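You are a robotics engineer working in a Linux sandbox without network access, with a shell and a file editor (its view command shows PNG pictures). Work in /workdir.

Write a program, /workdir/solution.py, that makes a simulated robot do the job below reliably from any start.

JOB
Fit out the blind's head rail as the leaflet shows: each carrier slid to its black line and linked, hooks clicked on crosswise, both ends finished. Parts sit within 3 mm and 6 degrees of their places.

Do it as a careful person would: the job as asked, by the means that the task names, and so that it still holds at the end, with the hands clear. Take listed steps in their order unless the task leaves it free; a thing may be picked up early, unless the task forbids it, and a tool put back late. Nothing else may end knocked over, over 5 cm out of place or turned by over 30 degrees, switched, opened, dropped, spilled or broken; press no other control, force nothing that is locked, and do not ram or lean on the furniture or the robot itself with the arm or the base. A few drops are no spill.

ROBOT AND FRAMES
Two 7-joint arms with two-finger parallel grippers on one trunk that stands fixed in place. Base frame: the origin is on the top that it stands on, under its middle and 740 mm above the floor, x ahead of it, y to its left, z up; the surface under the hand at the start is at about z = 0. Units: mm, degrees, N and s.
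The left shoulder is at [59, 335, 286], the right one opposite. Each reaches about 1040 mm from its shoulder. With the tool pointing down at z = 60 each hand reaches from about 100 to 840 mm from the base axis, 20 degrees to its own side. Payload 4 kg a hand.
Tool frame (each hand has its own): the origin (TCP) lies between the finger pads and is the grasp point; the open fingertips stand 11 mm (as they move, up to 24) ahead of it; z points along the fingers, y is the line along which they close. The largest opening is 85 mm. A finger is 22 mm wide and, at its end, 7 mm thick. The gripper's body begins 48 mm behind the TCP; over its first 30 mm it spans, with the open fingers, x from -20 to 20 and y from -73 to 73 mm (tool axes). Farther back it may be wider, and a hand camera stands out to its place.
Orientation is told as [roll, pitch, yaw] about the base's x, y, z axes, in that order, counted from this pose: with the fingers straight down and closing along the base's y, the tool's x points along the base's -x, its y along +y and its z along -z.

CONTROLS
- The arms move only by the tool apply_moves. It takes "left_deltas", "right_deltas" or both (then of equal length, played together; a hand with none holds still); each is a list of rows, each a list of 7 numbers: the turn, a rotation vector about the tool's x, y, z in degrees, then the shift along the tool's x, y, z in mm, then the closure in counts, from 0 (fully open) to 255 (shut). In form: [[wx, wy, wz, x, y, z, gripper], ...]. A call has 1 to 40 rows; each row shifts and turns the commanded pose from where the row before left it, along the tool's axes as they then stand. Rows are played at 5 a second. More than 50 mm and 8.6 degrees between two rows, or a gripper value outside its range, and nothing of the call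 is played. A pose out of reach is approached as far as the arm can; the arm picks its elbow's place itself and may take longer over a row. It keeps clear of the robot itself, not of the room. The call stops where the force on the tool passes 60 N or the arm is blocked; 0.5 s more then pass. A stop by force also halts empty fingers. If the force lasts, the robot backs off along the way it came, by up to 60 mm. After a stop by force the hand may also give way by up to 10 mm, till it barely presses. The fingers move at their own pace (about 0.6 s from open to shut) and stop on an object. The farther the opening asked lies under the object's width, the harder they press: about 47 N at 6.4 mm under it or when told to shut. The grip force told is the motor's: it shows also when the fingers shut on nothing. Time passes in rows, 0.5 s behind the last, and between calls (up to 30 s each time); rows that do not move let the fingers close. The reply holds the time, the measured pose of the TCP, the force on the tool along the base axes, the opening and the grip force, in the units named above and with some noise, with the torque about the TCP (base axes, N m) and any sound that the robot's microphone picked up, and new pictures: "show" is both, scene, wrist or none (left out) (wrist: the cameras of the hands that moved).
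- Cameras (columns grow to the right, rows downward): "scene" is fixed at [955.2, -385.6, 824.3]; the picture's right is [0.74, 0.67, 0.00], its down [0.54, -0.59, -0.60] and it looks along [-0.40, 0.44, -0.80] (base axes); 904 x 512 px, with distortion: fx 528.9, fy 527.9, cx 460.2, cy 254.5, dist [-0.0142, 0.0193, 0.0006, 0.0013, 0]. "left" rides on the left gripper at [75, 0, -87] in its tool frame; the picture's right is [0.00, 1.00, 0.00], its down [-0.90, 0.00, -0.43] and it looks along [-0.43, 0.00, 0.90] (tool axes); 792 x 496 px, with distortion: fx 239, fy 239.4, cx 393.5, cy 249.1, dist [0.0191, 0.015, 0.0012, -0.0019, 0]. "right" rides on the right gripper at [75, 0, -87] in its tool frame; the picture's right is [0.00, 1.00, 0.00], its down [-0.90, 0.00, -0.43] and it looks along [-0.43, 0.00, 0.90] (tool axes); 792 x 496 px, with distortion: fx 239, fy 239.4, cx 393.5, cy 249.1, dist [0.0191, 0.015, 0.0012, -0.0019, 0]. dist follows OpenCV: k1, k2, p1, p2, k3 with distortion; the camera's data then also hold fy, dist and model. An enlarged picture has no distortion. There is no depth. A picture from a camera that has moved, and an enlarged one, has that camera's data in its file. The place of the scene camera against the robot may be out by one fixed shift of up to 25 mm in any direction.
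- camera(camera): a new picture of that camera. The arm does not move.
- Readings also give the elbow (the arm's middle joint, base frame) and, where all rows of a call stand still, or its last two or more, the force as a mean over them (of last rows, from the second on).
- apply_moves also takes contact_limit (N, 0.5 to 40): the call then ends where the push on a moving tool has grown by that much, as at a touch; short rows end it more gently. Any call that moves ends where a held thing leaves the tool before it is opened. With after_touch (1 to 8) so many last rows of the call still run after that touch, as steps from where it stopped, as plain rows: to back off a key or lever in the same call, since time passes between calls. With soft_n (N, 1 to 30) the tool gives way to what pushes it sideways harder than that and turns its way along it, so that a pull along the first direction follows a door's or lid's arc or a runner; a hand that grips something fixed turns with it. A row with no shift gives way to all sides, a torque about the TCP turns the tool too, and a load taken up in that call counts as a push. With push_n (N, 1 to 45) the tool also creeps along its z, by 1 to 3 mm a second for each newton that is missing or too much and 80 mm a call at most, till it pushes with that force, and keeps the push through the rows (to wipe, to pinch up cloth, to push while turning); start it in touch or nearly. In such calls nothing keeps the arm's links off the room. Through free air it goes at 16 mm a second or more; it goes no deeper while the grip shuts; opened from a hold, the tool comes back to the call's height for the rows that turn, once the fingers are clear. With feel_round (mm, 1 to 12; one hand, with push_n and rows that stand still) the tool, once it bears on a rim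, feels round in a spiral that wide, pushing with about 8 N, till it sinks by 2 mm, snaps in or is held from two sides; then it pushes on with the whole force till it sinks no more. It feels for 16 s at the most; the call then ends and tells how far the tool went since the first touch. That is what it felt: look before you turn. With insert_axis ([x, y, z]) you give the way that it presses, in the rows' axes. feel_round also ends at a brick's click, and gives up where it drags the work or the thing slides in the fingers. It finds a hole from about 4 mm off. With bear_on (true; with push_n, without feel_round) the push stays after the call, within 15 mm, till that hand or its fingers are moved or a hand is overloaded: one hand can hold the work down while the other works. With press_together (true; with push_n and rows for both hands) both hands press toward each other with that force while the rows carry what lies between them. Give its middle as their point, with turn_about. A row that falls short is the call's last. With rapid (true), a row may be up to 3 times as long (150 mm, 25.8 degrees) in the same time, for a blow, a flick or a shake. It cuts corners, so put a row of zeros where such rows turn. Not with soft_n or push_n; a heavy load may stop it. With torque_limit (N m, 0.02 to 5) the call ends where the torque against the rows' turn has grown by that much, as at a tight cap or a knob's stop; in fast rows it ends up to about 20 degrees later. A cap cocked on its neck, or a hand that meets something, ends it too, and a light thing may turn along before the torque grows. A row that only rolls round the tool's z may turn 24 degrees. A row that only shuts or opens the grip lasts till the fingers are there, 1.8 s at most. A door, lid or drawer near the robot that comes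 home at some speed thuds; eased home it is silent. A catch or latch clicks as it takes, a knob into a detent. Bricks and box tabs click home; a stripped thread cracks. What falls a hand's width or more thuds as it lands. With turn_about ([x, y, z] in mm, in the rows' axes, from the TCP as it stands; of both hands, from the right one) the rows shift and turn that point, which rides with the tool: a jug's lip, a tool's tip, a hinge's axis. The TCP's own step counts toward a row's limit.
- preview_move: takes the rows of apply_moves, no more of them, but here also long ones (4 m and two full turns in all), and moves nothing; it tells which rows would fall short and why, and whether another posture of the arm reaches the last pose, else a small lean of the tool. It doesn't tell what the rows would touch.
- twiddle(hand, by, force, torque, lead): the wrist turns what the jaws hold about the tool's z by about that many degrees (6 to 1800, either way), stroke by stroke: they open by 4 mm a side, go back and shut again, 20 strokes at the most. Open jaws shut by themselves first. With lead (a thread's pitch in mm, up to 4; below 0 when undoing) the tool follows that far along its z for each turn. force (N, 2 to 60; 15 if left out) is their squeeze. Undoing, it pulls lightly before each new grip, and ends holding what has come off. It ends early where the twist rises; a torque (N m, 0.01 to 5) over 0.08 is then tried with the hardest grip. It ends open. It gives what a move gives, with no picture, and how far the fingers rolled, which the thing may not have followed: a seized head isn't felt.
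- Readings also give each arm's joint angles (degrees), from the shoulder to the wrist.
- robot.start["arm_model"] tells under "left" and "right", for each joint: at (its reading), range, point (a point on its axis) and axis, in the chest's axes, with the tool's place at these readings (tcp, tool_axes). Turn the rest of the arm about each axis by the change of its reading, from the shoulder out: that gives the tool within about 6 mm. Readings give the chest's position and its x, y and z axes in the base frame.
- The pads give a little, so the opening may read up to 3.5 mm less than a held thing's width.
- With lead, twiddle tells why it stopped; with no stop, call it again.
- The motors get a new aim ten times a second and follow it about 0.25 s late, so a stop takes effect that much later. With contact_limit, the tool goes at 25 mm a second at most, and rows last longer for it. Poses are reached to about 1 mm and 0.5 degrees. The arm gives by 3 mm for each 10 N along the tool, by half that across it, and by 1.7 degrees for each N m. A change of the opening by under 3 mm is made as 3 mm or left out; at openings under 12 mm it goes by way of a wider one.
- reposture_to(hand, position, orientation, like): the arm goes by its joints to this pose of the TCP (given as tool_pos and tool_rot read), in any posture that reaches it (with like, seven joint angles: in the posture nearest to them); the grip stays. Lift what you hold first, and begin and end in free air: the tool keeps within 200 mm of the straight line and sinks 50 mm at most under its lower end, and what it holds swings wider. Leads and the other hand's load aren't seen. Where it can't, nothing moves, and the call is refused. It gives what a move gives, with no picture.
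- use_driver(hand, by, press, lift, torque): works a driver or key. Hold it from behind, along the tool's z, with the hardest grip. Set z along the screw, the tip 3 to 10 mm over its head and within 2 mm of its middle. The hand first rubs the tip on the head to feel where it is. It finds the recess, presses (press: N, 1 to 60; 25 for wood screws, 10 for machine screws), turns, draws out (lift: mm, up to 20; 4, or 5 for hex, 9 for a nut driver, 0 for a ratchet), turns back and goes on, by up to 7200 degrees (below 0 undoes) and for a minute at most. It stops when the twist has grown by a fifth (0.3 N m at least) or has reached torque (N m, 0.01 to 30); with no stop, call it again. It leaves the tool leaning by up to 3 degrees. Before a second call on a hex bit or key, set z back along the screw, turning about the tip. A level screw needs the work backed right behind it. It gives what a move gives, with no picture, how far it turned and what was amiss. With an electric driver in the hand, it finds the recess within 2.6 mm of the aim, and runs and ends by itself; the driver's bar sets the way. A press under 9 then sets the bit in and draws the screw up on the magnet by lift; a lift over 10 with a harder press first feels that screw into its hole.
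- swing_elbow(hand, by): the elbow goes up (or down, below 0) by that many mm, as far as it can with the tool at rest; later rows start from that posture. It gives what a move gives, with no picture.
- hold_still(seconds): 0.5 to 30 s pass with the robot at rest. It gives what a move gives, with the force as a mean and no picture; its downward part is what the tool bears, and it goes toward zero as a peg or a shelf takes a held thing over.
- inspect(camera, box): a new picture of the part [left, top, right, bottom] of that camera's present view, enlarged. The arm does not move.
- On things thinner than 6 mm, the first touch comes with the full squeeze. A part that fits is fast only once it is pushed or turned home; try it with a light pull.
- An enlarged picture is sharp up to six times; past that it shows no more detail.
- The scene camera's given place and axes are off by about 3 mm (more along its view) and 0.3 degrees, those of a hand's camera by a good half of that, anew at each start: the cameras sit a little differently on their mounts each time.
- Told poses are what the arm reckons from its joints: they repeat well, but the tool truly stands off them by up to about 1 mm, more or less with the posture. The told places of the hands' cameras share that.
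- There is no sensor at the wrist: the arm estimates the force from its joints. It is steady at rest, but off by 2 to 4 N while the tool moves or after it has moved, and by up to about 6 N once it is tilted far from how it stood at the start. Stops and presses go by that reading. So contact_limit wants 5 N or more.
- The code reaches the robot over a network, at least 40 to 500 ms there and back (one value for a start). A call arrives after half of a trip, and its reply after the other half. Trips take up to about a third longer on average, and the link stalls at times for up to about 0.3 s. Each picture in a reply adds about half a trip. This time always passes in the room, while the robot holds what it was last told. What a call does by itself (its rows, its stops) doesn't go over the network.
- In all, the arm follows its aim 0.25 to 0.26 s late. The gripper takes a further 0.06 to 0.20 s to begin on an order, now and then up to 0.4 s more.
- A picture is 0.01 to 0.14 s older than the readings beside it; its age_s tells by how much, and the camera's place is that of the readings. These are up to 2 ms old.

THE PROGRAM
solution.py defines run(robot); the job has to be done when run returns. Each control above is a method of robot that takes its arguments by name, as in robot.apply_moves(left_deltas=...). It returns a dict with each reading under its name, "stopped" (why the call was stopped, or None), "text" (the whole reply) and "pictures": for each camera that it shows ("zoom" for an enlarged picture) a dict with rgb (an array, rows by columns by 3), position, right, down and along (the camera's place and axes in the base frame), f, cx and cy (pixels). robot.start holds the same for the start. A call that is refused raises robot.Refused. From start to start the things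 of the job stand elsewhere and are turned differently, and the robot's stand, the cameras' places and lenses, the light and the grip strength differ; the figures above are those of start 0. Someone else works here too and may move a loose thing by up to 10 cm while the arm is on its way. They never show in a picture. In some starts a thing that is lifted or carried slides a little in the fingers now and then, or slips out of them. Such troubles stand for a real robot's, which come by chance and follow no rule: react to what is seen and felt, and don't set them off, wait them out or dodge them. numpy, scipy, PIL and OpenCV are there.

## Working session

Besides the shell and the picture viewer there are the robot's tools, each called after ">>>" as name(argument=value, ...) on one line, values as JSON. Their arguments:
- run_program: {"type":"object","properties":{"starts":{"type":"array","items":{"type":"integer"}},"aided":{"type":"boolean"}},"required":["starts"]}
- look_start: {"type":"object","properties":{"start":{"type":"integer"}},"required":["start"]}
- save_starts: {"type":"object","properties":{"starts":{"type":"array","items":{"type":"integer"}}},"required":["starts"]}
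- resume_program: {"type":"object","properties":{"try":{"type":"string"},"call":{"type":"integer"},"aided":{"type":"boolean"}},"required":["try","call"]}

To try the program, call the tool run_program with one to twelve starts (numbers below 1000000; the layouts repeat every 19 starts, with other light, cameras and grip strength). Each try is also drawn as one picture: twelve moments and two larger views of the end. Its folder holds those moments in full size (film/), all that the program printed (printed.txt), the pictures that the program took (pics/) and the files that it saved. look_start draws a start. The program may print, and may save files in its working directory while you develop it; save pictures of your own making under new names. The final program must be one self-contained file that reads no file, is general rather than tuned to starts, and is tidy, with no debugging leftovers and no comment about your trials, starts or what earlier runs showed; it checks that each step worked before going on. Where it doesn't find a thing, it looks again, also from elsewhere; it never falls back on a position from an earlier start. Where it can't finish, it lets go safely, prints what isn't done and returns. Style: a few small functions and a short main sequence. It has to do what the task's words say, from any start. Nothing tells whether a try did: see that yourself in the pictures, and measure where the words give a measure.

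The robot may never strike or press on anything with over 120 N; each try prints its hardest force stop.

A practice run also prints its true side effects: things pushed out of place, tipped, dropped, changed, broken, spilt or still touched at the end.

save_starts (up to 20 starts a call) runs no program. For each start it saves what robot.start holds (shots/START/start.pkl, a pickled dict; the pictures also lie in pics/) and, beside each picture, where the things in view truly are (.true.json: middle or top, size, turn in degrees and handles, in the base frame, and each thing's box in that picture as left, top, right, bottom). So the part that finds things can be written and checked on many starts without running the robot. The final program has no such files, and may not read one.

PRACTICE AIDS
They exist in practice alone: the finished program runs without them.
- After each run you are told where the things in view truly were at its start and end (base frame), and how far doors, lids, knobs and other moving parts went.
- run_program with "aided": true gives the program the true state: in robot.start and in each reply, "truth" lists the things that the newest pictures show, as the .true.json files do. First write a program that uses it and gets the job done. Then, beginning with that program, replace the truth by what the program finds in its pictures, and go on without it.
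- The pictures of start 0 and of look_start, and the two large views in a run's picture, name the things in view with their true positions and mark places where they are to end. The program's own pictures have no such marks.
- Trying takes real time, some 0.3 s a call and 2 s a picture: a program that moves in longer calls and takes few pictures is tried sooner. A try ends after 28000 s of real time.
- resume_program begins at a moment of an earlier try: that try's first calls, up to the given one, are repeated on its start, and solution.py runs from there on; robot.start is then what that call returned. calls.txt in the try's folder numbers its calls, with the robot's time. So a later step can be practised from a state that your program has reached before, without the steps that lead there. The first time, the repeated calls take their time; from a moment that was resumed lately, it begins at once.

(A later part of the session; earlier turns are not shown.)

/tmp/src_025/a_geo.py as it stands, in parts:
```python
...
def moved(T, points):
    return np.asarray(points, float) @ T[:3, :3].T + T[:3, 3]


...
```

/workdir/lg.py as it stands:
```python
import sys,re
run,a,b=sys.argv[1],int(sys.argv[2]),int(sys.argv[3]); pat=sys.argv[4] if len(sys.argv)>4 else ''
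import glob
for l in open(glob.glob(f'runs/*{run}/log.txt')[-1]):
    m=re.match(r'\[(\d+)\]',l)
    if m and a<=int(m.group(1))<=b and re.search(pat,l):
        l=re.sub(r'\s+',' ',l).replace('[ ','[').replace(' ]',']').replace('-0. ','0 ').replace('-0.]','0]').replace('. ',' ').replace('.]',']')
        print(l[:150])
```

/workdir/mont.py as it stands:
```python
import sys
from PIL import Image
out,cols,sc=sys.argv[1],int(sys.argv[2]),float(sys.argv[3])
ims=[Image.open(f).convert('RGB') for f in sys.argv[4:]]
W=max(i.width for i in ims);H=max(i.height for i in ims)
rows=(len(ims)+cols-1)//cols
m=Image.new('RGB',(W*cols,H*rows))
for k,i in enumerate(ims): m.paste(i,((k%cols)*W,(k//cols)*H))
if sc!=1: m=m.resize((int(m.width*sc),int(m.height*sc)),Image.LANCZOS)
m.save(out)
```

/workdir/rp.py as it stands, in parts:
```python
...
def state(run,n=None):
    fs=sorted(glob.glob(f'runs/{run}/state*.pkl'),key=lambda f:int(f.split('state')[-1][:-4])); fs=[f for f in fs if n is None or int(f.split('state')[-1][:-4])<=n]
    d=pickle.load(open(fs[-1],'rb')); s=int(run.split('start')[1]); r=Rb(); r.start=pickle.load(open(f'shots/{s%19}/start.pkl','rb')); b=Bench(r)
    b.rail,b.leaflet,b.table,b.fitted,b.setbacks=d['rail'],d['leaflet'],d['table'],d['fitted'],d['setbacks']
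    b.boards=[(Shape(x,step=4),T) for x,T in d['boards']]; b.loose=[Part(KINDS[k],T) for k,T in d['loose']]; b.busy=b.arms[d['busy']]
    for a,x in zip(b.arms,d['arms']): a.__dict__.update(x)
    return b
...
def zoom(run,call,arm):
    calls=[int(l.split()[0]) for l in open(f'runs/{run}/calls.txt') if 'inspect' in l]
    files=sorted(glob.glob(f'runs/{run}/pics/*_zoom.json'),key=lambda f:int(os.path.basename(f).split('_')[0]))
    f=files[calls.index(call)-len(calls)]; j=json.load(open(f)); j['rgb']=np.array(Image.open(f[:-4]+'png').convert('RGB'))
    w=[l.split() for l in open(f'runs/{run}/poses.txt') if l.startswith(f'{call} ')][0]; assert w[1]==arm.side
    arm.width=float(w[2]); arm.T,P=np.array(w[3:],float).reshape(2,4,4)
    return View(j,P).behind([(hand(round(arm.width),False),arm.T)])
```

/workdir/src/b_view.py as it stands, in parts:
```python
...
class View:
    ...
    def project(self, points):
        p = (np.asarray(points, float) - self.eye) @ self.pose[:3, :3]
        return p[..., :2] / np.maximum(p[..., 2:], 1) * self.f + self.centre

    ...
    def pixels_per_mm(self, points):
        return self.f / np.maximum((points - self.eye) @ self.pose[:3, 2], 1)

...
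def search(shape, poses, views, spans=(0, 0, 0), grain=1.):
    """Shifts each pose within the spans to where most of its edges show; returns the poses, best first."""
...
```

```bash
cd /workdir && python3 lg.py 029_start157 1137 1158 | cut -c1-140; for s in 156 159 160 161 162; do echo "== $s"; n=$(grep -a "CHECK_SEAT 16" runs/029_start$s/log.txt | head -1 | sed 's/\[\([0-9]*\)\].*/\1/'); python3 lg.py 029_start$s $((n-11)) $n 'e \[|fit eye' | cut -c1-130; done
```

```text
[1137] seen wand eye 0.71 [527.5 121.4 24.8] was [527.6 122.5 24.1] tilt 0 low 8.8 
[1137] plan wand eye [527.5 121.4 24.8] left cost 2.5 w 4 tilt 0 -> FINAL 0 crowd 0.0 0.5s 
[1138] fingers 13.0 13.1 [-0.4 0.2 -0.7] 
[1139] l [527.7 121.1 112.5] e [0.2 -0.3 0.5] 0.6 F [-0.3 0 -0.4] w 13.1 p [531 52 4] 
[1140] l [527.5 120.9 85.1] e [0 -0.5 0.1] 0.3 F [-0.1 -0.4 -0.4] w 13.1 p [525 49 5] 
[1141] l [527.3 121.7 55.4] e [-0.2 0.3 0.4] 0.4 F [-0.9 -0.4 -0.2] w 13.1 p [519 44 5] 
[1142] fingers 0 3.8 [-0.9 -0.7 -0.4] 
[1143] l [368.5 -219.9 144.2] e [1.2 -0.9 0.2] 0.1 F [-0.4 -0.2 0.4] w 3.8 p [657 74 29] 
[1144] l [367.5 -218.7 109.8] e [0.2 0.3 -0.4] 0.2 F [-0.8 0.8 0.3] w 3.8 p [648 69 29] 
[1145] fit eye 0.61 [-0.8 -0.1 -0.2 0 0 0] in rail [14.4 -0.4 63.4] 
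[1145] fit eye 0.72 [-0.8 -0.1 3.7 0 -0.7 0] in rail [14.4 -0.4 63.3] 
[1145] lines 0.78 
[1145] fit rail 0.68 [-1 -0.2 0 0 0 0.1] 
[1146] l [367.2 -218.3 95.1] e [-0.1 0.3 -0.4] 0.2 F [0 0.6 0.8] w 3.8 p [642 66 30] 
[1147] l [367.3 -218.7 82.8] e [0 -0.1 3.3] 0.2 F [-1.8 0.9 6.3] w 3.8 p [640 65 30] 
[1148] l [367.3 -219 82.7] e [0 -0.4 8.2] 0.2 F [-3.4 3.6 13.7] w 3.8 p [640 65 30] 
[1149] l [367.5 -219.1 82.6] e [0.2 -0.5 11.1] 0.1 F [-4.3 4.2 17.7] w 3.8 p [640 65 30] 
[1150] l [367.5 -219.1 82.6] e [0.2 -0.5 14.1] 0.1 F [-4.1 5.2 22.2] w 3.8 p [639 64 30] 
[1151] l [367.9 -220.1 81.4] e [0.6 -1.5 15.9] 0.2 F [-4.7 6.5 24.5] w 3.8 p [640 64 30] heard: snap 
[1152] l [367.2 -219.5 81.1] e [-0.1 -0.9 0.2] 0.2 F [-0.5 -2.4 3.7] w 3.8 p [639 64 30] 
[1153] fingers 13.0 12.8 [-1.3 0.3 0.2] 
[1154] l [366.8 -218.1 111.1] e [-0.5 0.3 0.2] 0.2 F [-0.8 0.3 -0.1] w 12.8 p [643 67 30] 
[1155] CHECK_SEAT 16 
[1155] lines 0.75 
[1155] fit rail 0.71 [1 0.2 0 0 0 0.1] 
[1155] fit eye 0.74 [1.1 0 0 -0.1 0 0.2] in rail [15.7 0 32] 
[1155] PUSH_HOME 6 
[1156] l [310.8 629.5 231.6] e [0.8 -0.5 1.6] 0.2 F [-1.3 0 -0.7] w 12.8 p [462 61 0] 
[1157] r [367.3 224.1 112.1] e [-2 -0.8 0.1] 0.4 F [-0.5 1.8 -0.2] w 85.1 p [650 69 151] 
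[1158] r [368.7 224.8 70.9] e [-0.6 -0.1 0] 0.1 F [-1 2.4 0.8] w 85.1 p [643 65 152] 
== 156
[805] l [361 -179 87.9] e [0.6 -0.8 8.6] 0.4 F [0.4 -0.3 1.4] w 3.8 p [607 60 32] STOP the force on the tool changed by as much as
[806] l [360.9 -178.9 88] e [0.5 -0.7 8.7] 0.3 F [-1 -0.7 1.9] w 3.8 p [606 60 32] STOP the force on the tool changed by as much a
[807] l [360.7 -178.7 110.3] e [0.3 -0.5 0] 0.2 F [-1.1 -0.5 0.2] w 3.8 p [609 62 32] 
[808] fit eye 0.75 [0.1 0.2 0 0 0 0] in rail [14.3 0 64] 
[808] fit eye 0.78 [0.2 0.2 4 0 -0.5 0] in rail [14.4 0 64] 
[809] l [361 -178.2 95.1] e [0 -0.2 -0.2] 0.2 F [-0.8 1.2 1.3] w 3.8 p [606 61 32] 
[810] l [361.2 -178.4 81.2] e [0.2 -0.4 1.9] 0.2 F [-0.9 0.6 5.7] w 3.8 p [603 59 32] 
[811] l [361.2 -178.6 81] e [0.2 -0.6 6.7] 0.2 F [-2.8 4.1 14.7] w 3.8 p [604 59 32] 
[812] l [360.9 -178.5 80] e [-0.1 -0.5 8.7] 0.2 F [-2.6 5.7 16.9] w 3.8 p [603 59 32] heard: snap 
[813] l [360.9 -178.5 80.1] e [-0.1 -0.5 0.6] 0.2 F [-0.1 1.2 4] w 3.8 p [603 59 32] 
[815] l [360.7 -178.1 109.3] e [-0.3 -0.1 -0.3] 0.2 F [-0.6 -0.6 0.1] w 12.9 p [608 62 32] 
[816] fit eye 0.71 [0.8 -0.1 0 0.1 -0.1 0.7] in rail [15.4 -0.1 32] 
== 159
[804] l [456.1 170.6 87.4] e [0.7 -0.4 7.9] 0.0 F [0.5 0.4 -2] w 4.0 p [443 40 -69] STOP the force on the tool changed by as much 
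[805] l [455.5 170.9 111] e [0.1 -0.1 0.5] 0.0 F [0.1 0.7 -1.5] w 4.0 p [449 43 -69] 
[806] fit eye 0.74 [0.2 -0.1 0 0 0 0] in rail [14.9 -0.1 64.5] 
[806] fit eye 0.76 [0.3 -0.2 4 0 -0.3 0] in rail [15 -0.1 64.5] 
[807] l [455.3 170.9 95] e [-0.3 -0.1 -0.5] 0.2 F [1.5 0.7 -3.1] w 4.0 p [444 41 -70] 
[808] l [455.5 170.7 80.4] e [-0.1 -0.3 0.9] 0.2 F [1.3 0.1 -0.6] w 4.0 p [440 38 -70] 
[809] l [455.5 170.7 80.2] e [-0.1 -0.3 5.7] 0.2 F [-1.6 1.4 10.9] w 4.0 p [441 38 -70] 
[810] l [455.6 170.6 80.1] e [0 -0.4 8.6] 0.2 F [-3.2 2.1 17.4] w 4.0 p [441 38 -70] 
[811] l [455.7 170.5 79.1] e [0.1 -0.5 10.6] 0.2 F [-4.5 4.1 19.2] w 4.0 p [440 38 -70] heard: snap 
[812] l [455.5 170.6 79.1] e [-0.1 -0.4 0.5] 0.2 F [0.2 2.1 -0.2] w 4.0 p [440 38 -70] 
[814] l [455.3 171 108.6] e [-0.2 0.1 -0.1] 0.2 F [1.6 2.4 -3.6] w 12.7 p [448 43 -70] 
[815] fit eye 0.75 [0.7 0.2 0 0 0.1 0] in rail [15.3 0.2 32] 
== 160
[782] l [421.5 -70.6 110.7] e [0.3 0 0.4] 0.2 F [0.5 -0.7 -0.5] w 4.0 p [561 56 42] 
[783] fit eye 0.75 [0.6 0.1 0.1 0 0 0] in rail [15.4 -0.1 64.6] 
[783] fit eye 0.7 [0.6 0.5 4.4 0 -0.2 0] in rail [15.4 0.2 64.8] 
[784] l [420.5 -70 95.8] e [0.1 0.2 0.7] 0.2 F [-0.4 -0.3 -0.8] w 4.0 p [556 54 42] 
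[785] l [420.6 -70.1 80] e [0.2 0.1 0.9] 0.2 F [-0.7 0.2 1] w 4.0 p [553 52 42] STOP the force on the tool changed by as much as 
[786] l [420.7 -70.3 79.8] e [0.3 -0.1 5.7] 0.2 F [-3.4 3.5 11.3] w 4.0 p [553 52 42] 
[787] l [420.7 -70.4 79.8] e [0.3 -0.2 8.7] 0.2 F [-4.7 4.7 16.5] w 4.0 p [553 52 42] 
[788] l [420.8 -70.4 79.7] e [0.4 -0.2 11.6] 0.2 F [-5.6 6.3 21.8] w 4.0 p [554 52 42] 
[789] l [421 -70.4 78.4] e [0.6 -0.2 13.3] 0.3 F [-7.6 7.1 23.6] w 4.0 p [553 51 42] heard: snap 
[790] l [420.7 -70.3 78.4] e [0.3 -0.1 0.5] 0.3 F [-2.6 0.6 3.5] w 4.0 p [553 51 42] 
[792] l [420.4 -70.3 107.8] e [0 -0.1 -0.2] 0.2 F [-0.8 -0.8 0.6] w 12.7 p [559 55 42] 
[793] fit eye 0.68 [0.5 0 0 0 0.1 -0.1] in rail [15.1 0 32] 
== 161
[837] r [370.1 120.8 144.8] e [-0.2 0.3 0.8] 0.2 F [1.2 -0.6 -0.5] w 3.8 p [577 62 -34] 
[838] r [370.6 120.5 110.2] e [0.3 0 0] 0.3 F [0 -0.8 2.1] w 3.8 p [568 57 -34] 
[839] fit eye 0.71 [-0.1 0.1 0 0 0 0] in rail [14.7 0.3 63.9] 
[839] fit eye 0.76 [0.3 0.1 3.5 0 -0.5 0] in rail [15 0.3 63.4] 
[840] r [369.9 120.2 96] e [0.4 0.2 0.7] 0.3 F [0.9 -1.7 2.3] w 3.8 p [564 55 -34] 
[841] r [369.4 120.6 81.8] e [-0.1 0.6 2.5] 0.3 F [-0.3 -1.3 5.3] w 3.8 p [561 53 -34] 
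[842] r [369.8 120.8 81.7] e [0.3 0.8 7.4] 0.3 F [-1.6 -4.3 12.9] w 3.8 p [562 53 -34] 
[843] r [369.9 120.9 81.4] e [0.4 0.9 10.1] 0.3 F [-2.9 -6.1 18.1] w 3.8 p [562 53 -34] 
[844] r [369.8 120.9 80.6] e [0.3 0.9 12.3] 0.4 F [-2.7 -5.2 21.9] w 3.8 p [560 52 -34] heard: snap 
[845] r [369.7 120.9 80.5] e [0.2 0.9 0.4] 0.4 F [0.2 -0.3 3.7] w 3.8 p [561 52 -34] 
[847] r [369.5 120.4 109.9] e [0 0.2 -0.3] 0.4 F [-0.2 -1.6 -0.8] w 12.8 p [567 57 -34] 
[848] fit eye 0.72 [0.9 0.1 0 0 0 0] in rail [15.5 0.1 32] 
== 162
[974] fit eye 0.79 [0 0.1 0 0 0 0] in rail [15.2 0.4 65.1] 
[974] fit eye 0.75 [-0.3 0.3 4.7 0 -0.3 0] in rail [14.9 0.6 65.8] 
[975] l [406.3 -166.3 94.8] e [0.3 0.4 -0.4] 0.1 F [0 0.1 -0.3] w 4.1 p [620 63 38] 
[976] l [406 -167.3 88] e [0 -0.6 8.8] 0.1 F [-0.5 0.7 -1] w 4.1 p [619 62 37] STOP the force on the tool changed by as much as 
[977] l [406.3 -167.3 81.3] e [0.3 -0.6 2.1] 0.1 F [-1.1 0.9 2.1] w 4.1 p [618 61 38] 
[978] l [406.4 -167.3 81.2] e [0.4 -0.6 7] 0.2 F [-2.2 2.8 9.3] w 4.1 p [617 61 38] 
[979] l [406.5 -167.4 81.2] e [0.5 -0.7 10] 0.2 F [-3 4.3 13.8] w 4.1 p [617 61 38] 
[980] l [406.6 -167.4 81.1] e [0.6 -0.7 12.9] 0.3 F [-3.9 5.8 18.6] w 4.1 p [617 61 37] 
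[981] l [406.4 -167.6 80.1] e [0.4 -0.9 14.9] 0.3 F [-4.9 7.9 22] w 4.1 p [617 61 37] heard: snap 
[982] l [406.2 -167.5 80.1] e [0.2 -0.8 0.5] 0.3 F [0.6 -1.2 0] w 4.1 p [617 61 37] 
[984] l [406.6 -166.3 110.1] e [0.6 0.6 0.4] 0.2 F [-1 1.1 -0.8] w 12.7 p [622 64 38] 
[985] fit eye 0.72 [1 -0.1 0 0 -0.2 0] in rail [15.6 -0.1 32] 
```

```bash
cd /workdir && ls runs/029_start157 | grep -E '^v.*_(878|888|1155|1145|1146)_'; ls runs/029_start156 | grep -E '_816_'
```

```text
v229_878_eye.jpg
v230_878_eye.jpg
v231_878_rail.jpg
v232_888_eye.jpg
v233_888_eye.jpg
v234_888_rail.jpg
v274_1145_eye.jpg
v275_1145_eye.jpg
v276_1145_rail.jpg
v277_1155_rail.jpg
v278_1155_eye.jpg
v225_816_rail.jpg
v226_816_eye.jpg
```

```bash
cd /workdir && cat > snaps.py <<'E'
import re,glob,sys
for f in sorted(glob.glob('runs/0[2-9]*_start*/log.txt')):
    if int(f[5:8])<int(sys.argv[1]): continue
    out=[];snap=None;last=[]
    for l in open(f):
        m=re.search(r' e \[(.*?)\].* F \[(.*?)\]',l)
        if 'PUT_ON' in l: snap=None;last=[]
        if m:
            e=[float(x) for x in m.group(1).split()];F=[float(x) for x in m.group(2).split()]
            last.append((e[2],F[2]))
            if 'snap' in l: snap=(e[2],F[2],max(x[1] for x in last[-3:]))
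        m=re.search(r'CHECK_SEAT (\d+)',l)
        if m:
            s=int(m.group(1))
            out.append(f"{s}:"+(f"{snap[0]:.0f}mm/{snap[2]:.0f}N" if snap else f"none({max(x[1] for x in last[-8:]):.0f}N)") if s>10 or snap else '')
    print(f[5:17],' '.join(out).strip())
E
python3 snaps.py 24
```

```text
024_start81/ 
025_start114 11:none(29N) 12:13mm/22N 13:21mm/36N 14:10mm/19N
025_start115 
025_start116 
025_start119 11:11mm/28N 12:19mm/26N
025_start125 11:12mm/19N 12:18mm/32N 13:18mm/36N 14:19mm/29N 15:12mm/19N 16:none(21N)
025_start126 
027_start134 11:19mm/30N 12:10mm/17N 13:16mm/29N 14:21mm/33N 15:18mm/25N 16:15mm/23N
027_start136 
027_start138 
027_start140 
027_start149 11:16mm/35N 12:10mm/21N 13:10mm/21N 14:19mm/36N 15:16mm/26N 16:9mm/22N
027_start150 11:16mm/24N 12:none(35N) 13:22mm/38N 14:15mm/35N 15:15mm/30N 16:7mm/22N
029_start155 11:15mm/36N 12:10mm/20N 13:18mm/34N 14:22mm/33N 15:14mm/21N
029_start156 11:21mm/36N 12:10mm/22N 13:16mm/32N 14:19mm/32N 15:16mm/22N 16:9mm/17N
029_start157 11:12mm/30N 12:16mm/38N 13:14mm/29N 14:14mm/25N 15:12mm/21N 16:16mm/24N
029_start158 11:11mm/25N 12:12mm/25N 13:13mm/23N 14:16mm/25N 15:12mm/32N
029_start159 11:15mm/31N 12:22mm/39N 13:14mm/30N 14:13mm/25N 15:16mm/31N 16:11mm/19N
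029_start160 11:16mm/30N 12:16mm/28N 13:22mm/32N 14:19mm/24N 15:8mm/20N 16:13mm/24N
029_start161 11:13mm/22N 12:19mm/37N 13:13mm/31N 14:20mm/31N 15:13mm/18N 16:12mm/22N
029_start162 11:13mm/19N 12:18mm/41N 13:19mm/37N 14:13mm/20N 15:22mm/33N 16:15mm/22N
```

```bash
cd /workdir && for x in "025_start114 11" "027_start150 12" "025_start125 16"; do set -- $x; echo "== $x"; n=$(grep -a "CHECK_SEAT $2" runs/$1/log.txt | head -1 | sed 's/\[\([0-9]*\)\].*/\1/'); python3 lg.py $1 $((n-14)) $n 'e \[|fit (eye|hook)' | cut -c1-130; done; grep -h -a -o "heard.*" runs/02[5-9]*/log.txt | cut -c1-50 | sort | uniq -c | sort -rn | head -20
```

```text
== 025_start114 11
[501] r [421 244.6 115.5] e [-0.3 -0.4 0.9] 0.2 F [0.7 -1.3 -0.2] w 6.5 p [698 80 57] 
[502] fit hook 0.69 [0 -0.5 0.1 -0.1 0 0] in rail [55 -0.2 76.6] 
[502] fit hook 0.69 [0 -0.9 3.6 -0.7 0 0] in rail [55 -0.6 76.1] 
[503] r [420.4 245.1 100.1] e [-0.7 -0.4 0.6] 0.2 F [-0.8 0.1 -1.7] w 6.5 p [696 78 57] 
[504] r [421.2 245.5 83.9] e [0.1 0 0.4] 0.2 F [-0.2 -0.9 0.6] w 6.5 p [694 76 57] 
[505] r [421.3 245.9 83.8] e [0.2 0.4 5.3] 0.2 F [-1.4 -3.1 7.4] w 6.5 p [694 77 57] 
[506] r [421.2 246 83.7] e [0.1 0.5 8.2] 0.2 F [-1.4 -3.1 11] w 6.5 p [693 76 57] 
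[507] r [421.1 246.4 83.6] e [0 0.9 11.1] 0.2 F [-2.2 -4.4 14.9] w 6.5 p [693 76 57] 
[508] r [421.2 246.7 83.6] e [0.1 1.2 14.1] 0.2 F [-3.3 -5.9 19] w 6.5 p [693 76 57] 
[509] r [420.9 246.9 83.5] e [-0.2 1.4 17] 0.5 F [-5 -6.1 21.1] w 6.5 p [692 75 57] 
[510] r [421 247 83.8] e [-0.1 1.5 20.3] 0.3 F [-7.7 -8.7 25] w 6.5 p [693 76 57] 
[511] r [421 246.9 83.7] e [-0.1 1.4 23.2] 0.4 F [-7.2 -8.4 28.9] w 6.5 p [692 76 57] 
[512] r [421 245.3 84] e [-0.1 -0.2 0.8] 0.3 F [-1.5 -0.2 0.7] w 6.5 p [692 76 57] 
[514] r [420.7 245.7 114.3] e [-0.3 0.3 0.9] 0.3 F [-0.8 -1.3 -0.1] w 16.1 p [697 80 57] 
[515] fit hook 0.71 [0.1 -0.4 0.1 -0.1 0.2 -0.5] in rail [54.6 -0.1 43.6] 
== 027_start150 12
[658] l [366.7 -220.8 114.3] e [0.3 -0.6 -0.3] 0.1 F [0.5 0.2 2.2] w 6.4 p [648 69 -62] 
[659] fit hook 0.65 [0 0.5 0.1 0 0 0] in rail [135.4 0.2 75.3] 
[659] fit hook 0.66 [0.1 1.1 2.8 -0.4 0 0] in rail [135.4 0.8 74] 
[660] l [367.2 -219.7 99.1] e [-0.1 0.6 -0.4] 0.2 F [-0.3 -0.8 2.9] w 6.4 p [644 67 -61] 
[661] l [367.5 -220.6 83.9] e [0.2 -0.3 0.4] 0.2 F [0.8 0.5 3.6] w 6.4 p [642 65 -62] 
[662] l [367.6 -220.9 83.8] e [0.3 -0.6 5.3] 0.2 F [-0.3 2.7 10.2] w 6.4 p [642 65 -62] 
[663] l [367.6 -221.1 83.8] e [0.3 -0.8 8.3] 0.4 F [-0.3 3 14.1] w 6.4 p [642 65 -62] 
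[664] l [367.7 -221.6 84] e [0.4 -1.3 11.5] 0.4 F [-1.3 4.5 18.5] w 6.4 p [642 65 -62] 
[665] l [367.9 -221.9 83.9] e [0.6 -1.6 14.4] 0.4 F [-2.4 5.1 22.6] w 6.4 p [642 65 -62] 
[666] l [367.9 -222.2 83.7] e [0.6 -1.9 17.2] 0.4 F [-3.4 6.9 26.9] w 6.4 p [642 65 -62] 
[667] l [367.9 -222.5 83.6] e [0.6 -2.2 20.1] 0.5 F [-3.4 7.2 30.8] w 6.4 p [642 65 -62] 
[668] l [368 -223.1 83.6] e [0.7 -2.8 23.1] 0.5 F [-4 8.8 35.1] w 6.4 p [642 65 -62] 
[669] l [367.3 -221.2 84.2] e [0 -0.9 1.1] 0.3 F [1 -0.7 4.3] w 6.4 p [642 65 -62] 
[671] l [367.2 -220.4 113.8] e [0 0.1 0.4] 0.3 F [0.7 0.1 0.2] w 16.0 p [646 69 -62] 
[672] fit hook 0.7 [-0.3 0.7 0.1 0 -0.1 0.4] in rail [135.4 0.6 43.6] 
== 025_start125 16
[800] r [568.5 -119.8 55.3] e [0 0.1 0.2] 0.2 F [0.7 0.9 -1.9] w 13.6 p [561 50 -77] 
[802] r [417.9 150.2 144.3] e [-0.1 0 0.3] 0.3 F [2 0.9 -1.2] w 4.1 p [627 69 -37] 
[803] r [418 150.2 110.5] e [0 0 0.3] 0.2 F [2.5 -0.4 -1.3] w 4.1 p [619 64 -37] 
[804] fit eye 0.66 [0 0.1 0 0 0 0] in rail [15.9 -0.3 64.1] 
[804] fit eye 0.78 [1.2 0.1 1.8 0 -0.8 0] in rail [17.1 -0.3 61.8] 
[805] r [417.5 146.4 98.3] e [-0.3 -0.5 0.8] 0.1 F [0.8 0.1 -2.2] w 4.1 p [610 61 -38] 
[806] r [417.9 147 82.7] e [0.1 0.1 1.2] 0.1 F [2.6 -0.6 0.5] w 4.1 p [608 59 -38] 
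[807] r [418.4 147.3 82.6] e [0.6 0.4 6.1] 0.2 F [1.5 -2 8.5] w 4.1 p [608 59 -38] 
[808] r [418.6 147.4 82.3] e [0.8 0.5 8.8] 0.2 F [0.6 -3.4 13.1] w 4.1 p [608 59 -38] 
[809] r [418.7 147.5 82.3] e [0.9 0.6 11.8] 0.2 F [-0.6 -5.1 17.7] w 4.1 p [608 59 -37] 
[810] r [419 148.3 81.9] e [1.2 1.4 14.4] 0.3 F [-1.1 -5.6 21.4] w 4.1 p [608 59 -38] 
[811] r [418.2 147 82.4] e [0.4 0.1 1] 0.3 F [3.9 1.7 0.6] w 4.1 p [607 59 -38] 
[813] r [417.9 146.1 111.2] e [0 -0.4 -0.4] 0.1 F [3.5 -0.2 -3] w 12.8 p [612 62 -38] 
[814] fit eye 0.7 [1.8 0.5 0 -0.1 0 -1] in rail [16.4 0.5 32] 
     73 heard: snap 
```

```bash
cd /workdir && ls *.png *.jpg 2>/dev/null | head -60; ls runs | head -40; cat res.py; cat build.sh
```

```text
002_start5
003_start5
004_start5
005_start5
006_start7
007_start5
008_start5
009_start19
009_start22
009_start26
009_start29
010_start5
011_start5
012_start5
013_start3
013_start5
014_start5
015_start5
016_start5
017_start5
018_start38
018_start45
019_start57
019_start58
019_start59
019_start60
019_start61
019_start62
019_start63
019_start64
019_start65
019_start66
020_start67
020_start68
020_start69
020_start70
020_start71
020_start72
020_start73
020_start74
"""res.py RUN CALL STEP LAST [extra.py]: dev build that restores the state saved at CALL and does actions STEP..LAST (0-6 put_in, 7-12 true_up, 13-22 put_on, 23 plug, 24-29 true_up)"""
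import sys,pickle,base64,zlib,json,os,numpy as np
run,call,step,last=sys.argv[1],int(sys.argv[2]),int(sys.argv[3]),int(sys.argv[4])
d=pickle.load(open(f'runs/{run}/state{call}.pkl','rb'))
for a in d['arms']:
    j=json.load(open(f"runs/{run}/pics/000_{a['side']}.json")); a['lens']={k:j[k] for k in('f','cx','cy')}
blob=base64.b64encode(zlib.compress(pickle.dumps(d))).decode()
open('/tmp/res_state.py','w').write(f'''
import base64 as _b64, zlib as _z
def _restore(robot):
    d = _pickle.loads(_z.decompress(_b64.b64decode("{blob}")))
    K = {{k.name: k for k in (CARRIER, STOP, PLUG, LINK, HOOK, EYE)}}
    arms = []
    for x in d['arms']:
        a = Arm.__new__(Arm); a.__dict__.update(x); a.robot, a.load, a.snapped = robot, None, False; a.lens['rgb'] = np.zeros((496, 792, 3), np.uint8); arms.append(a)
    it = iter(arms); _A = globals()['Arm']; globals()['Arm'] = lambda r, s: next(it)
    b = _Bench(robot); globals()['Arm'] = _A
    b.rail, b.leaflet, b.table, b.fitted, b.setbacks = d['rail'], d['leaflet'], np.float32(d['table']), d['fitted'], d['setbacks']
    b.boards = [(Shape(x, step=4), T) for x, T in d['boards']]; b.loose = [Part(K[k], T) for k, T in d['loose']]; b.busy = b.arms[d['busy']]
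    _B[0] = b; _calls[0] = {call}
    return b
_Bench = Bench
def _run(robot):
    global Bench, persist
    b = _restore(robot); Bench = lambda r: b; b.unsure = {os.environ.get('SURVEY','0')=='1'}
    if 'extra' in globals(): return extra(b)
    _p, n = persist, [-1]
    def persist(bench, action, step, tries):
        n[0] += 1
        return _p(bench, action, step, tries) if {step} <= n[0] <= {last} else True
    _main(robot)
''')
os.system('./build.sh dbg.py /tmp/res_state.py '+' '.join(sys.argv[5:])+'; rm -f log.txt')
#!/bin/bash
cd /workdir; cat src/*.py $@ > solution.py; python3 -c "import solution" && wc -l solution.py
```

```bash
cd /workdir && find . /tmp -iname '*leaf*' -o -iname '*panel*' 2>/dev/null | grep -v proc | head -20; ls runs/002_start5/pics | head -50; cat runs/002_start5/solution.py | head -60
```

```text
000_left.json
000_left.png
000_right.json
000_right.png
000_scene.json
000_scene.png
001_zoom.json
001_zoom.png
002_zoom.json
002_zoom.png
import numpy as np
from PIL import Image
def run(robot):
    r=robot.inspect(camera='scene',box=[190,30,490,310])
    print(r['text']); print({k:v for k,v in r['pictures']['zoom'].items() if k!='rgb'}, r['pictures']['zoom']['rgb'].shape)
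    for b in ([200,90,350,175],[320,45,470,130],[215,150,365,235],[335,105,485,190],[240,210,390,295],[340,150,490,235],[420,180,640,340],[180,290,480,510]):
        r=robot.inspect(camera='scene',box=b)
        print(b,r['clock'],r['pictures']['zoom']['rgb'].shape)
```

```bash
cd /workdir && for r in runs/00[3-9]*; do echo $r $(ls $r/pics/*.png | wc -l); done; python3 - <<'E'
import sys; sys.path.insert(0,'/workdir')
from rp import *
b=state('029_start160',26)
print(b.leaflet.round(1))
E
sed -n 1,40p runs/003_start5/solution.py
```

```text
runs/003_start5 11
runs/004_start5 16
runs/005_start5 71
runs/006_start7 3
runs/007_start5 30
runs/008_start5 7
runs/009_start19 35
runs/009_start22 39
runs/009_start26 31
runs/009_start29 39
[[  1.    0.1  -0.  333. ]
 [ -0.1   1.    0.   43.7]
 [  0.   -0.    1.    0. ]
 [  0.    0.    0.    1. ]]
def run(robot):
    for b in ([200,90,350,175],[300,45,450,130],[215,150,365,235],[335,105,485,190],[240,210,390,295],[340,150,490,235],[420,180,640,340],[180,290,480,510]):
        r=robot.inspect(camera='scene',box=b)
        print(b,r['pictures']['zoom']['rgb'].shape)
```

```bash
cd /workdir && ls runs/003_start5/pics/*.png runs/004_start5/pics/*.png; python3 mont.py /tmp/m.png 3 0.5 $(ls runs/004_start5/pics/*zoom.png | head -12)
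```

```text
runs/003_start5/pics/000_left.png
runs/003_start5/pics/000_right.png
runs/003_start5/pics/000_scene.png
runs/003_start5/pics/001_zoom.png
runs/003_start5/pics/002_zoom.png
runs/003_start5/pics/003_zoom.png
runs/003_start5/pics/004_zoom.png
runs/003_start5/pics/005_zoom.png
runs/003_start5/pics/006_zoom.png
runs/003_start5/pics/007_zoom.png
runs/003_start5/pics/008_zoom.png
runs/004_start5/pics/000_left.png
runs/004_start5/pics/000_right.png
runs/004_start5/pics/000_scene.png
runs/004_start5/pics/005_left.png
runs/004_start5/pics/006_zoom.png
runs/004_start5/pics/007_zoom.png
runs/004_start5/pics/008_zoom.png
runs/004_start5/pics/009_zoom.png
runs/004_start5/pics/010_zoom.png
runs/004_start5/pics/011_zoom.png
runs/004_start5/pics/012_zoom.png
runs/004_start5/pics/013_zoom.png
runs/004_start5/pics/014_zoom.png
runs/004_start5/pics/015_zoom.png
runs/004_start5/pics/016_zoom.png
runs/004_start5/pics/017_zoom.png
```

View /tmp/m.png

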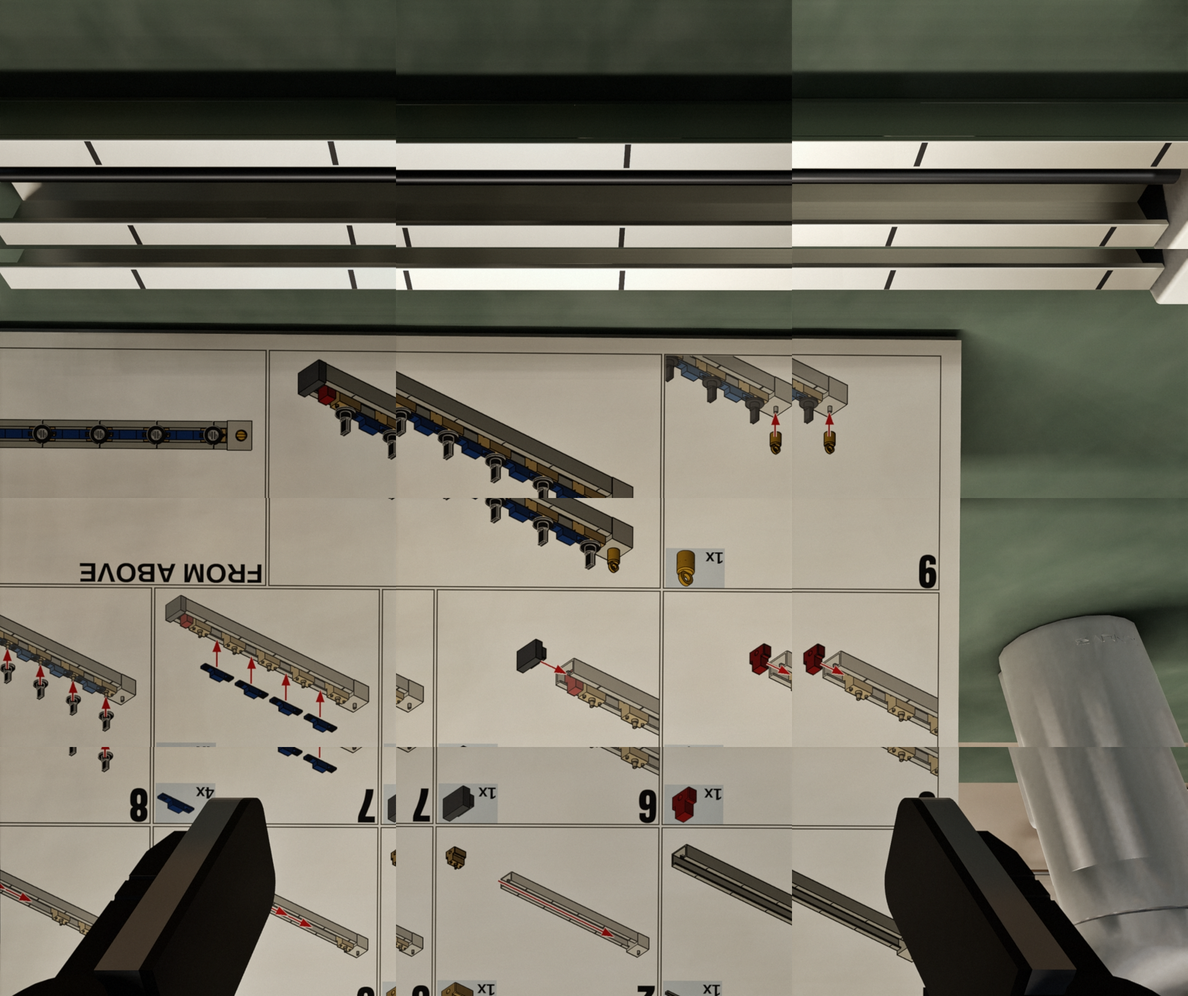

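```bash
cd /workdir && for s in 156 157 159 160 161 162; do echo "== $s"; python3 lg.py 029_start$s 0 9999 'fit plug.*in rail' | sed 's/.*fit plug \([0-9.]*\).*in rail/\1/' | tr '\n' ' '; echo; done; n=$(grep -a "PUSH_HOME 6" runs/029_start160/log.txt | head -1 | sed 's/\[\([0-9]*\)\].*/\1/'); python3 lg.py 029_start160 $((n-8)) $((n+9)) | cut -c1-130; ls runs/029_start160/state*; grep -l -a "press_together" runs/*/solution.py
```

```text
== 156
0.63 [457.5 0.2 1.1]  0.8 [431.6 -1 0.7]  0.45 [431.2 0 0]  0.48 [429.6 -0.1 0]  0.52 [429.5 0 0]  
== 157
0.61 [458.2 -0.7 0]  0.72 [430.9 1.8 0.6]  0.52 [431.2 0 0]  0.62 [431.6 0 0]  0.58 [429.7 0 0]  0.43 [430 0 0]  
== 159
0.56 [456.9 -0.7 0]  0.57 [430 -0.7 0.7]  0.58 [430.5 0.1 0]  0.53 [431.3 -0.1 0]  0.54 [431.4 0 0]  0.64 [431.6 -0.1 0]  0.58 [431.4 0 0]  0.57 [431.5 0 0]  0.57 [431.3 0 0]  0.64 [431.3 0 0]  0.56 [431.5 0 0]  0.64 [431.4 0 0]  0.65 [431.4 0 0]  0.61 [431.4 -0.1 0]  0.62 [431.4 0 0]  
== 160
0.67 [457.3 0.1 0.9]  0.76 [430.9 -1.4 0.3]  0.4 [430.6 0 0]  0.49 [429.6 0 0]  0.47 [429.6 0 0]  
== 161
0.54 [457.1 0.1 0.8]  0.63 [431.4 -0.7 0.5]  0.42 [431.9 0 0]  0.48 [429.9 0.1 0]  0.47 [429.4 -0.1 0]  
== 162
0.68 [457.2 -0.3 0.1]  0.77 [430.4 1.6 0]  0.52 [430.1 -0.1 0]  0.49 [429.9 -0.1 0]  
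[347] l [419.8 381.7 35.4] e [-0.3 0.1 0.7] 0.2 F [-1.3 0.2 1.3] w 42.0 p [369 24 97] 
[348] fingers 50.4 50.8 [-0.7 -0.1 0.1] 
[349] fingers 0 42.0 [0.4 0.2 -0.1] 
[350] l [420.1 381.6 36.2] e [0 0 0.4] 0.3 F [-0.3 -1 -0.7] w 42.0 p [369 24 97] 
[351] lines 0.68 
[351] fit rail 0.8 [-0.2 -0.3 0 0 0 0] 
[351] fit plug 0.67 [-0.8 0 0 0 0 0] in rail [457.3 0.1 0.9] 
[352] l [420.3 355.3 35.5] e [0 0.1 -0.3] 0.3 F [0.3 0.1 -1.1] w 42.0 p [369 24 94] 
[353] lines 0.72 
[353] fit rail 0.84 [-0.3 1 0 0 0 -0.1] 
[353] fit plug 0.76 [-0.1 -1.2 0 0 0 0] in rail [430.9 -1.4 0.3] 
[354] fingers 51.0 50.8 [0.2 -0.2 -0.9] 
[355] l [420.3 355.8 65.8] e [0 0.5 0.1] 0.2 F [-0.3 0.4 -1.4] w 50.8 p [375 29 94] 
[355] PUSH_HOME 6 
[356] l [425.8 374.1 112.5] e [0.5 -0.1 0.5] 0.3 F [-0.6 -0.4 0.1] w 50.8 p [453 55 94] 
[357] l [425 374.3 70] e [-0.3 0.1 -0.2] 0.3 F [-0.9 0.3 0] w 50.8 p [443 49 95] 
[358] fingers 0 0.0 [-0.8 0 -0.2] 
[359] lines 0.71 
[359] fit rail 0.67 [0.5 -0.6 0 0 0 0.1] 
[359] fit plug 0.4 [-0.1 0 0 0 0 0] in rail [430.6 0 0] 
[360] l [425 374.2 70.2] e [-0.3 -0.1 0] 0.3 F [-0.8 0.1 -0.1] w 0.0 p [443 49 95] 
[361] l [425.3 374.7 29.9] e [0 0.4 -0.3] 0.3 F [-1.1 -0.8 0.5] w 0.0 p [437 43 94] 
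[362] l [425 367.1 30.2] e [-0.3 0.4 0] 0.3 F [-0.5 0.9 0.3] w 0.0 p [435 42 93] 
[363] lines 0.62 
[363] fit rail 0.71 [-0.6 -0.2 0 0 0 0] 
[363] fit plug 0.49 [0.4 0 0 0 0 0] in rail [429.6 0 0] 
[364] l [425.2 371.4 55.1] e [0 -0.4 -0.1] 0.3 F [-1.2 0.3 -1.7] w 0.0 p [439 46 93] 
[364] TRUE_UP 5 
runs/029_start160/state0.pkl
runs/029_start160/state110.pkl
runs/029_start160/state152.pkl
runs/029_start160/state192.pkl
runs/029_start160/state229.pkl
runs/029_start160/state26.pkl
runs/029_start160/state263.pkl
runs/029_start160/state305.pkl
runs/029_start160/state364.pkl
runs/029_start160/state368.pkl
runs/029_start160/state372.pkl
runs/029_start160/state377.pkl
runs/029_start160/state38.pkl
runs/029_start160/state381.pkl
runs/029_start160/state385.pkl
runs/029_start160/state389.pkl
runs/029_start160/state413.pkl
runs/029_start160/state437.pkl
runs/029_start160/state456.pkl
runs/029_start160/state475.pkl
runs/029_start160/state512.pkl
runs/029_start160/state564.pkl
runs/029_start160/state59.pkl
runs/029_start160/state603.pkl
runs/029_start160/state671.pkl
runs/029_start160/state693.pkl
runs/029_start160/state722.pkl
runs/029_start160/state771.pkl
runs/029_start160/state798.pkl
runs/029_start160/state802.pkl
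runs/029_start160/state805.pkl
runs/029_start160/state809.pkl
runs/029_start160/state812.pkl
runs/029_start160/state815.pkl
```

```bash
cd /workdir && n=$(grep -a "PUSH_HOME 6" runs/029_start159/log.txt | head -1 | sed 's/\[\([0-9]*\)\].*/\1/'); python3 lg.py 029_start159 $((n-4)) $((n+15)) 'e \[|fit|PUSH' | cut -c1-130; n=$(grep -a "PUSH_HOME 6" runs/029_start159/log.txt | tail -1 | sed 's/\[\([0-9]*\)\].*/\1/'); python3 lg.py 029_start159 $((n)) $((n+12)) 'e \[|fit|PUSH' | cut -c1-130;  ls runs/029_start159/ | grep plug | head -30 | tr '\n' ' '; grep -a TRUE_UP runs/029_start159/log.txt | tr '\n' ' '; cat runs/029_start159/printed.txt | head
```

```text
[321] fit rail 0.83 [-0.3 0.2 0 0 0 0] 
[321] fit plug 0.56 [-1.1 -0.2 0 0 0 0] in rail [456.9 -0.7 0] 
[322] l [161.8 -137.1 34.8] e [0.6 0.2 0.1] 0.1 F [0.5 0 -3.7] w 42.0 p [488 38 -124] 
[323] fit rail 0.88 [0.1 0 0 0 0 0] 
[323] fit plug 0.57 [0 -0.8 0 0 0 0] in rail [430 -0.7 0.7] 
[325] l [161.4 -137.6 64.5] e [0.1 -0.3 -0.3] 0.1 F [0.5 1.1 -2.2] w 50.8 p [492 42 -124] 
[325] PUSH_HOME 6 
[326] l [148.7 -150.6 112.3] e [0.1 -0.2 0.3] 0.1 F [0.6 1.4 -1.1] w 50.8 p [513 50 -126] 
[327] l [149 -149.9 70.1] e [0.4 0.5 -0.5] 0.2 F [0.5 1.3 -0.8] w 50.8 p [503 45 -126] 
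[329] fit rail 0.83 [0.3 -0.3 0 0 0 0] 
[329] fit plug 0.58 [0.7 0.1 0 0 0 0] in rail [430.5 0.1 0] 
[330] l [144.9 -153.7 96] e [-0.3 0.2 0.6] 0.1 F [1.2 0.2 -0.2] w 0.0 p [511 48 -127] 
[331] l [181.3 -115.2 112.3] e [-0.1 0.3 0.3] 0.3 F [0.5 -0.9 -2] w 0.0 p [485 47 59] 
[332] l [181.2 -115.1 84.5] e [-0.2 0.4 -0.3] 0.2 F [1.6 3.6 -2.4] w 0.0 p [478 43 59] 
[334] fit rail 0.83 [-0.4 -0.5 0 0 0 0.1] 
[334] fit stop 0.68 [0.4 0 0 0 0 0] in rail [411.2 0 3.1] 
[335] l [204.1 -92.7 112.5] e [0.2 -0.3 0.5] 0.4 F [1 1.5 -2.8] w 27.9 p [471 45 63] 
[336] l [203.9 -92.9 84.6] e [0 -0.5 -0.2] 0.3 F [0.4 2.9 -0.5] w 27.9 p [464 41 62] 
[338] fit rail 0.83 [0.1 0.5 0 0 0 -0.1] 
[338] fit carrier 0.71 [0.5 -0.4 0 0 0 0] in rail [379.2 -0.4 3.1] 
[339] l [260.1 -34.2 112.6] e [0.2 -0.2 0.6] 0.2 F [-2.3 2 -2.4] w 27.9 p [443 43 72] J[22 46 -62 107 48 58 28] 
[340] l [259.8 -34.4 84.5] e [-0.1 -0.4 -0.4] 0.3 F [1 2.1 -2.2] w 27.9 p [435 39 72] 
[815] fit rail 0.71 [0.1 0 0 0 0 -0.1] 
[815] fit eye 0.75 [0.7 0.2 0 0 0.1 0] in rail [15.3 0.2 32] 
[815] PUSH_HOME 6 
[816] l [148.1 -150.8 112.5] e [-0.9 1.1 0.5] 0.2 F [1.6 -0.6 -1.6] w 12.7 p [513 50 -126] 
[817] l [148.5 -151.6 70.8] e [-0.5 0.3 0.3] 0.2 F [1.8 3.5 -2.8] w 12.7 p [504 45 -126] 
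[819] fit rail 0.83 [-0.8 1.1 0 0 0 -0.2] 
[819] fit plug 0.53 [0.9 -0.1 0 0 0 0] in rail [431.3 -0.1 0] 
[820] l [148.6 -151.7 71] e [0 -0.2 0.5] 0.4 F [1.6 1.7 -3.1] w 0.0 p [504 45 -125] 
[821] l [148.6 -151.6 30.9] e [-0.1 -0.2 0.4] 0.1 F [1.9 0.3 -0.9] w 0.0 p [499 39 -126] 
[822] l [153.4 -145.7 31] e [-1 -0.2 0.5] 0.0 F [-0.6 0 -2.5] w 0.0 p [494 39 -125] 
[823] fit rail 0.86 [-0.1 -0.1 0 0 0 0] 
[823] fit plug 0.54 [1.7 0 0 0 0 0] in rail [431.4 0 0] 
[824] l [154.2 -145.2 30.8] e [-0.2 0.1 0.3] 0.1 F [0.9 0.8 -2.3] w 0.0 p [494 39 -125] 
[825] fit rail 0.83 [-1 0.2 0 0 0 0] 
[825] fit plug 0.64 [2.7 -0.1 0 0 0 0] in rail [431.6 -0.1 0] 
[826] l [155.2 -144.7 30.7] e [-0.1 0 0.2] 0.0 F [-0.3 -0.5 -2.3] w 0.0 p [493 38 -125] 
[827] fit rail 0.87 [-1 -0.1 0 0 0 0] 
[827] fit plug 0.58 [2.6 0 0 0 0 0] in rail [431.4 0 0] 
v116_321_plug.jpg v118_323_plug.jpg v120_329_plug.jpg v223_819_plug.jpg v225_823_plug.jpg v227_825_plug.jpg v229_827_plug.jpg v231_829_plug.jpg v233_831_plug.jpg v235_833_plug.jpg v237_835_plug.jpg v239_837_plug.jpg v241_839_plug.jpg v243_841_plug.jpg v245_843_plug.jpg [330] TRUE_UP 5 [334] TRUE_UP 4 [338] TRUE_UP 3 [342] TRUE_UP 2 [347] TRUE_UP 1 [351] TRUE_UP 0 [845] TRUE_UP 5 [849] TRUE_UP 4 [859] TRUE_UP 3 [869] TRUE_UP 2 [872] TRUE_UP 1 [875] TRUE_UP 0 Part 1 (carrier): the carrier is not where it was.
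Part 9 (link): the link did not come between the fingers.
The head rail is fitted out.
```

```bash
cd /workdir && cat > zc.py <<'E'
"""zc.py out RUN CALL x y z half [RUN CALL x y z half ...]: crops round a point in the rail"""
from rp import *
import sys
a=sys.argv[2:]; ims=[]
for i in range(0,len(a),6):
    run,call=a[i],int(a[i+1]); p=np.array(a[i+2:i+5],float); half=float(a[i+5])
    b=state(run,call); side=[l.split()[1] for l in open(f'runs/{run}/poses.txt') if l.startswith(f'{call} ')][0]
    v=zoom(run,call,b.arms[side=='right']); P=moved(b.rail,p); u=v.project(P); h=int(half*v.pixels_per_mm(P))
    im=cv2.getRectSubPix((255*(v.rgb/255.)**.6).astype(np.uint8),(2*h,2*h),tuple(map(float,u)))
    ims.append(cv2.resize(im,(500,500),interpolation=cv2.INTER_CUBIC))
cv2.imwrite(sys.argv[1],np.hstack(ims)[...,::-1])
E
python3 zc.py /tmp/m.png 029_start159 819 430 0 26 35 029_start159 827 428 0 26 35 029_start160 363 430 0 26 35
```

```text
(no output)
```

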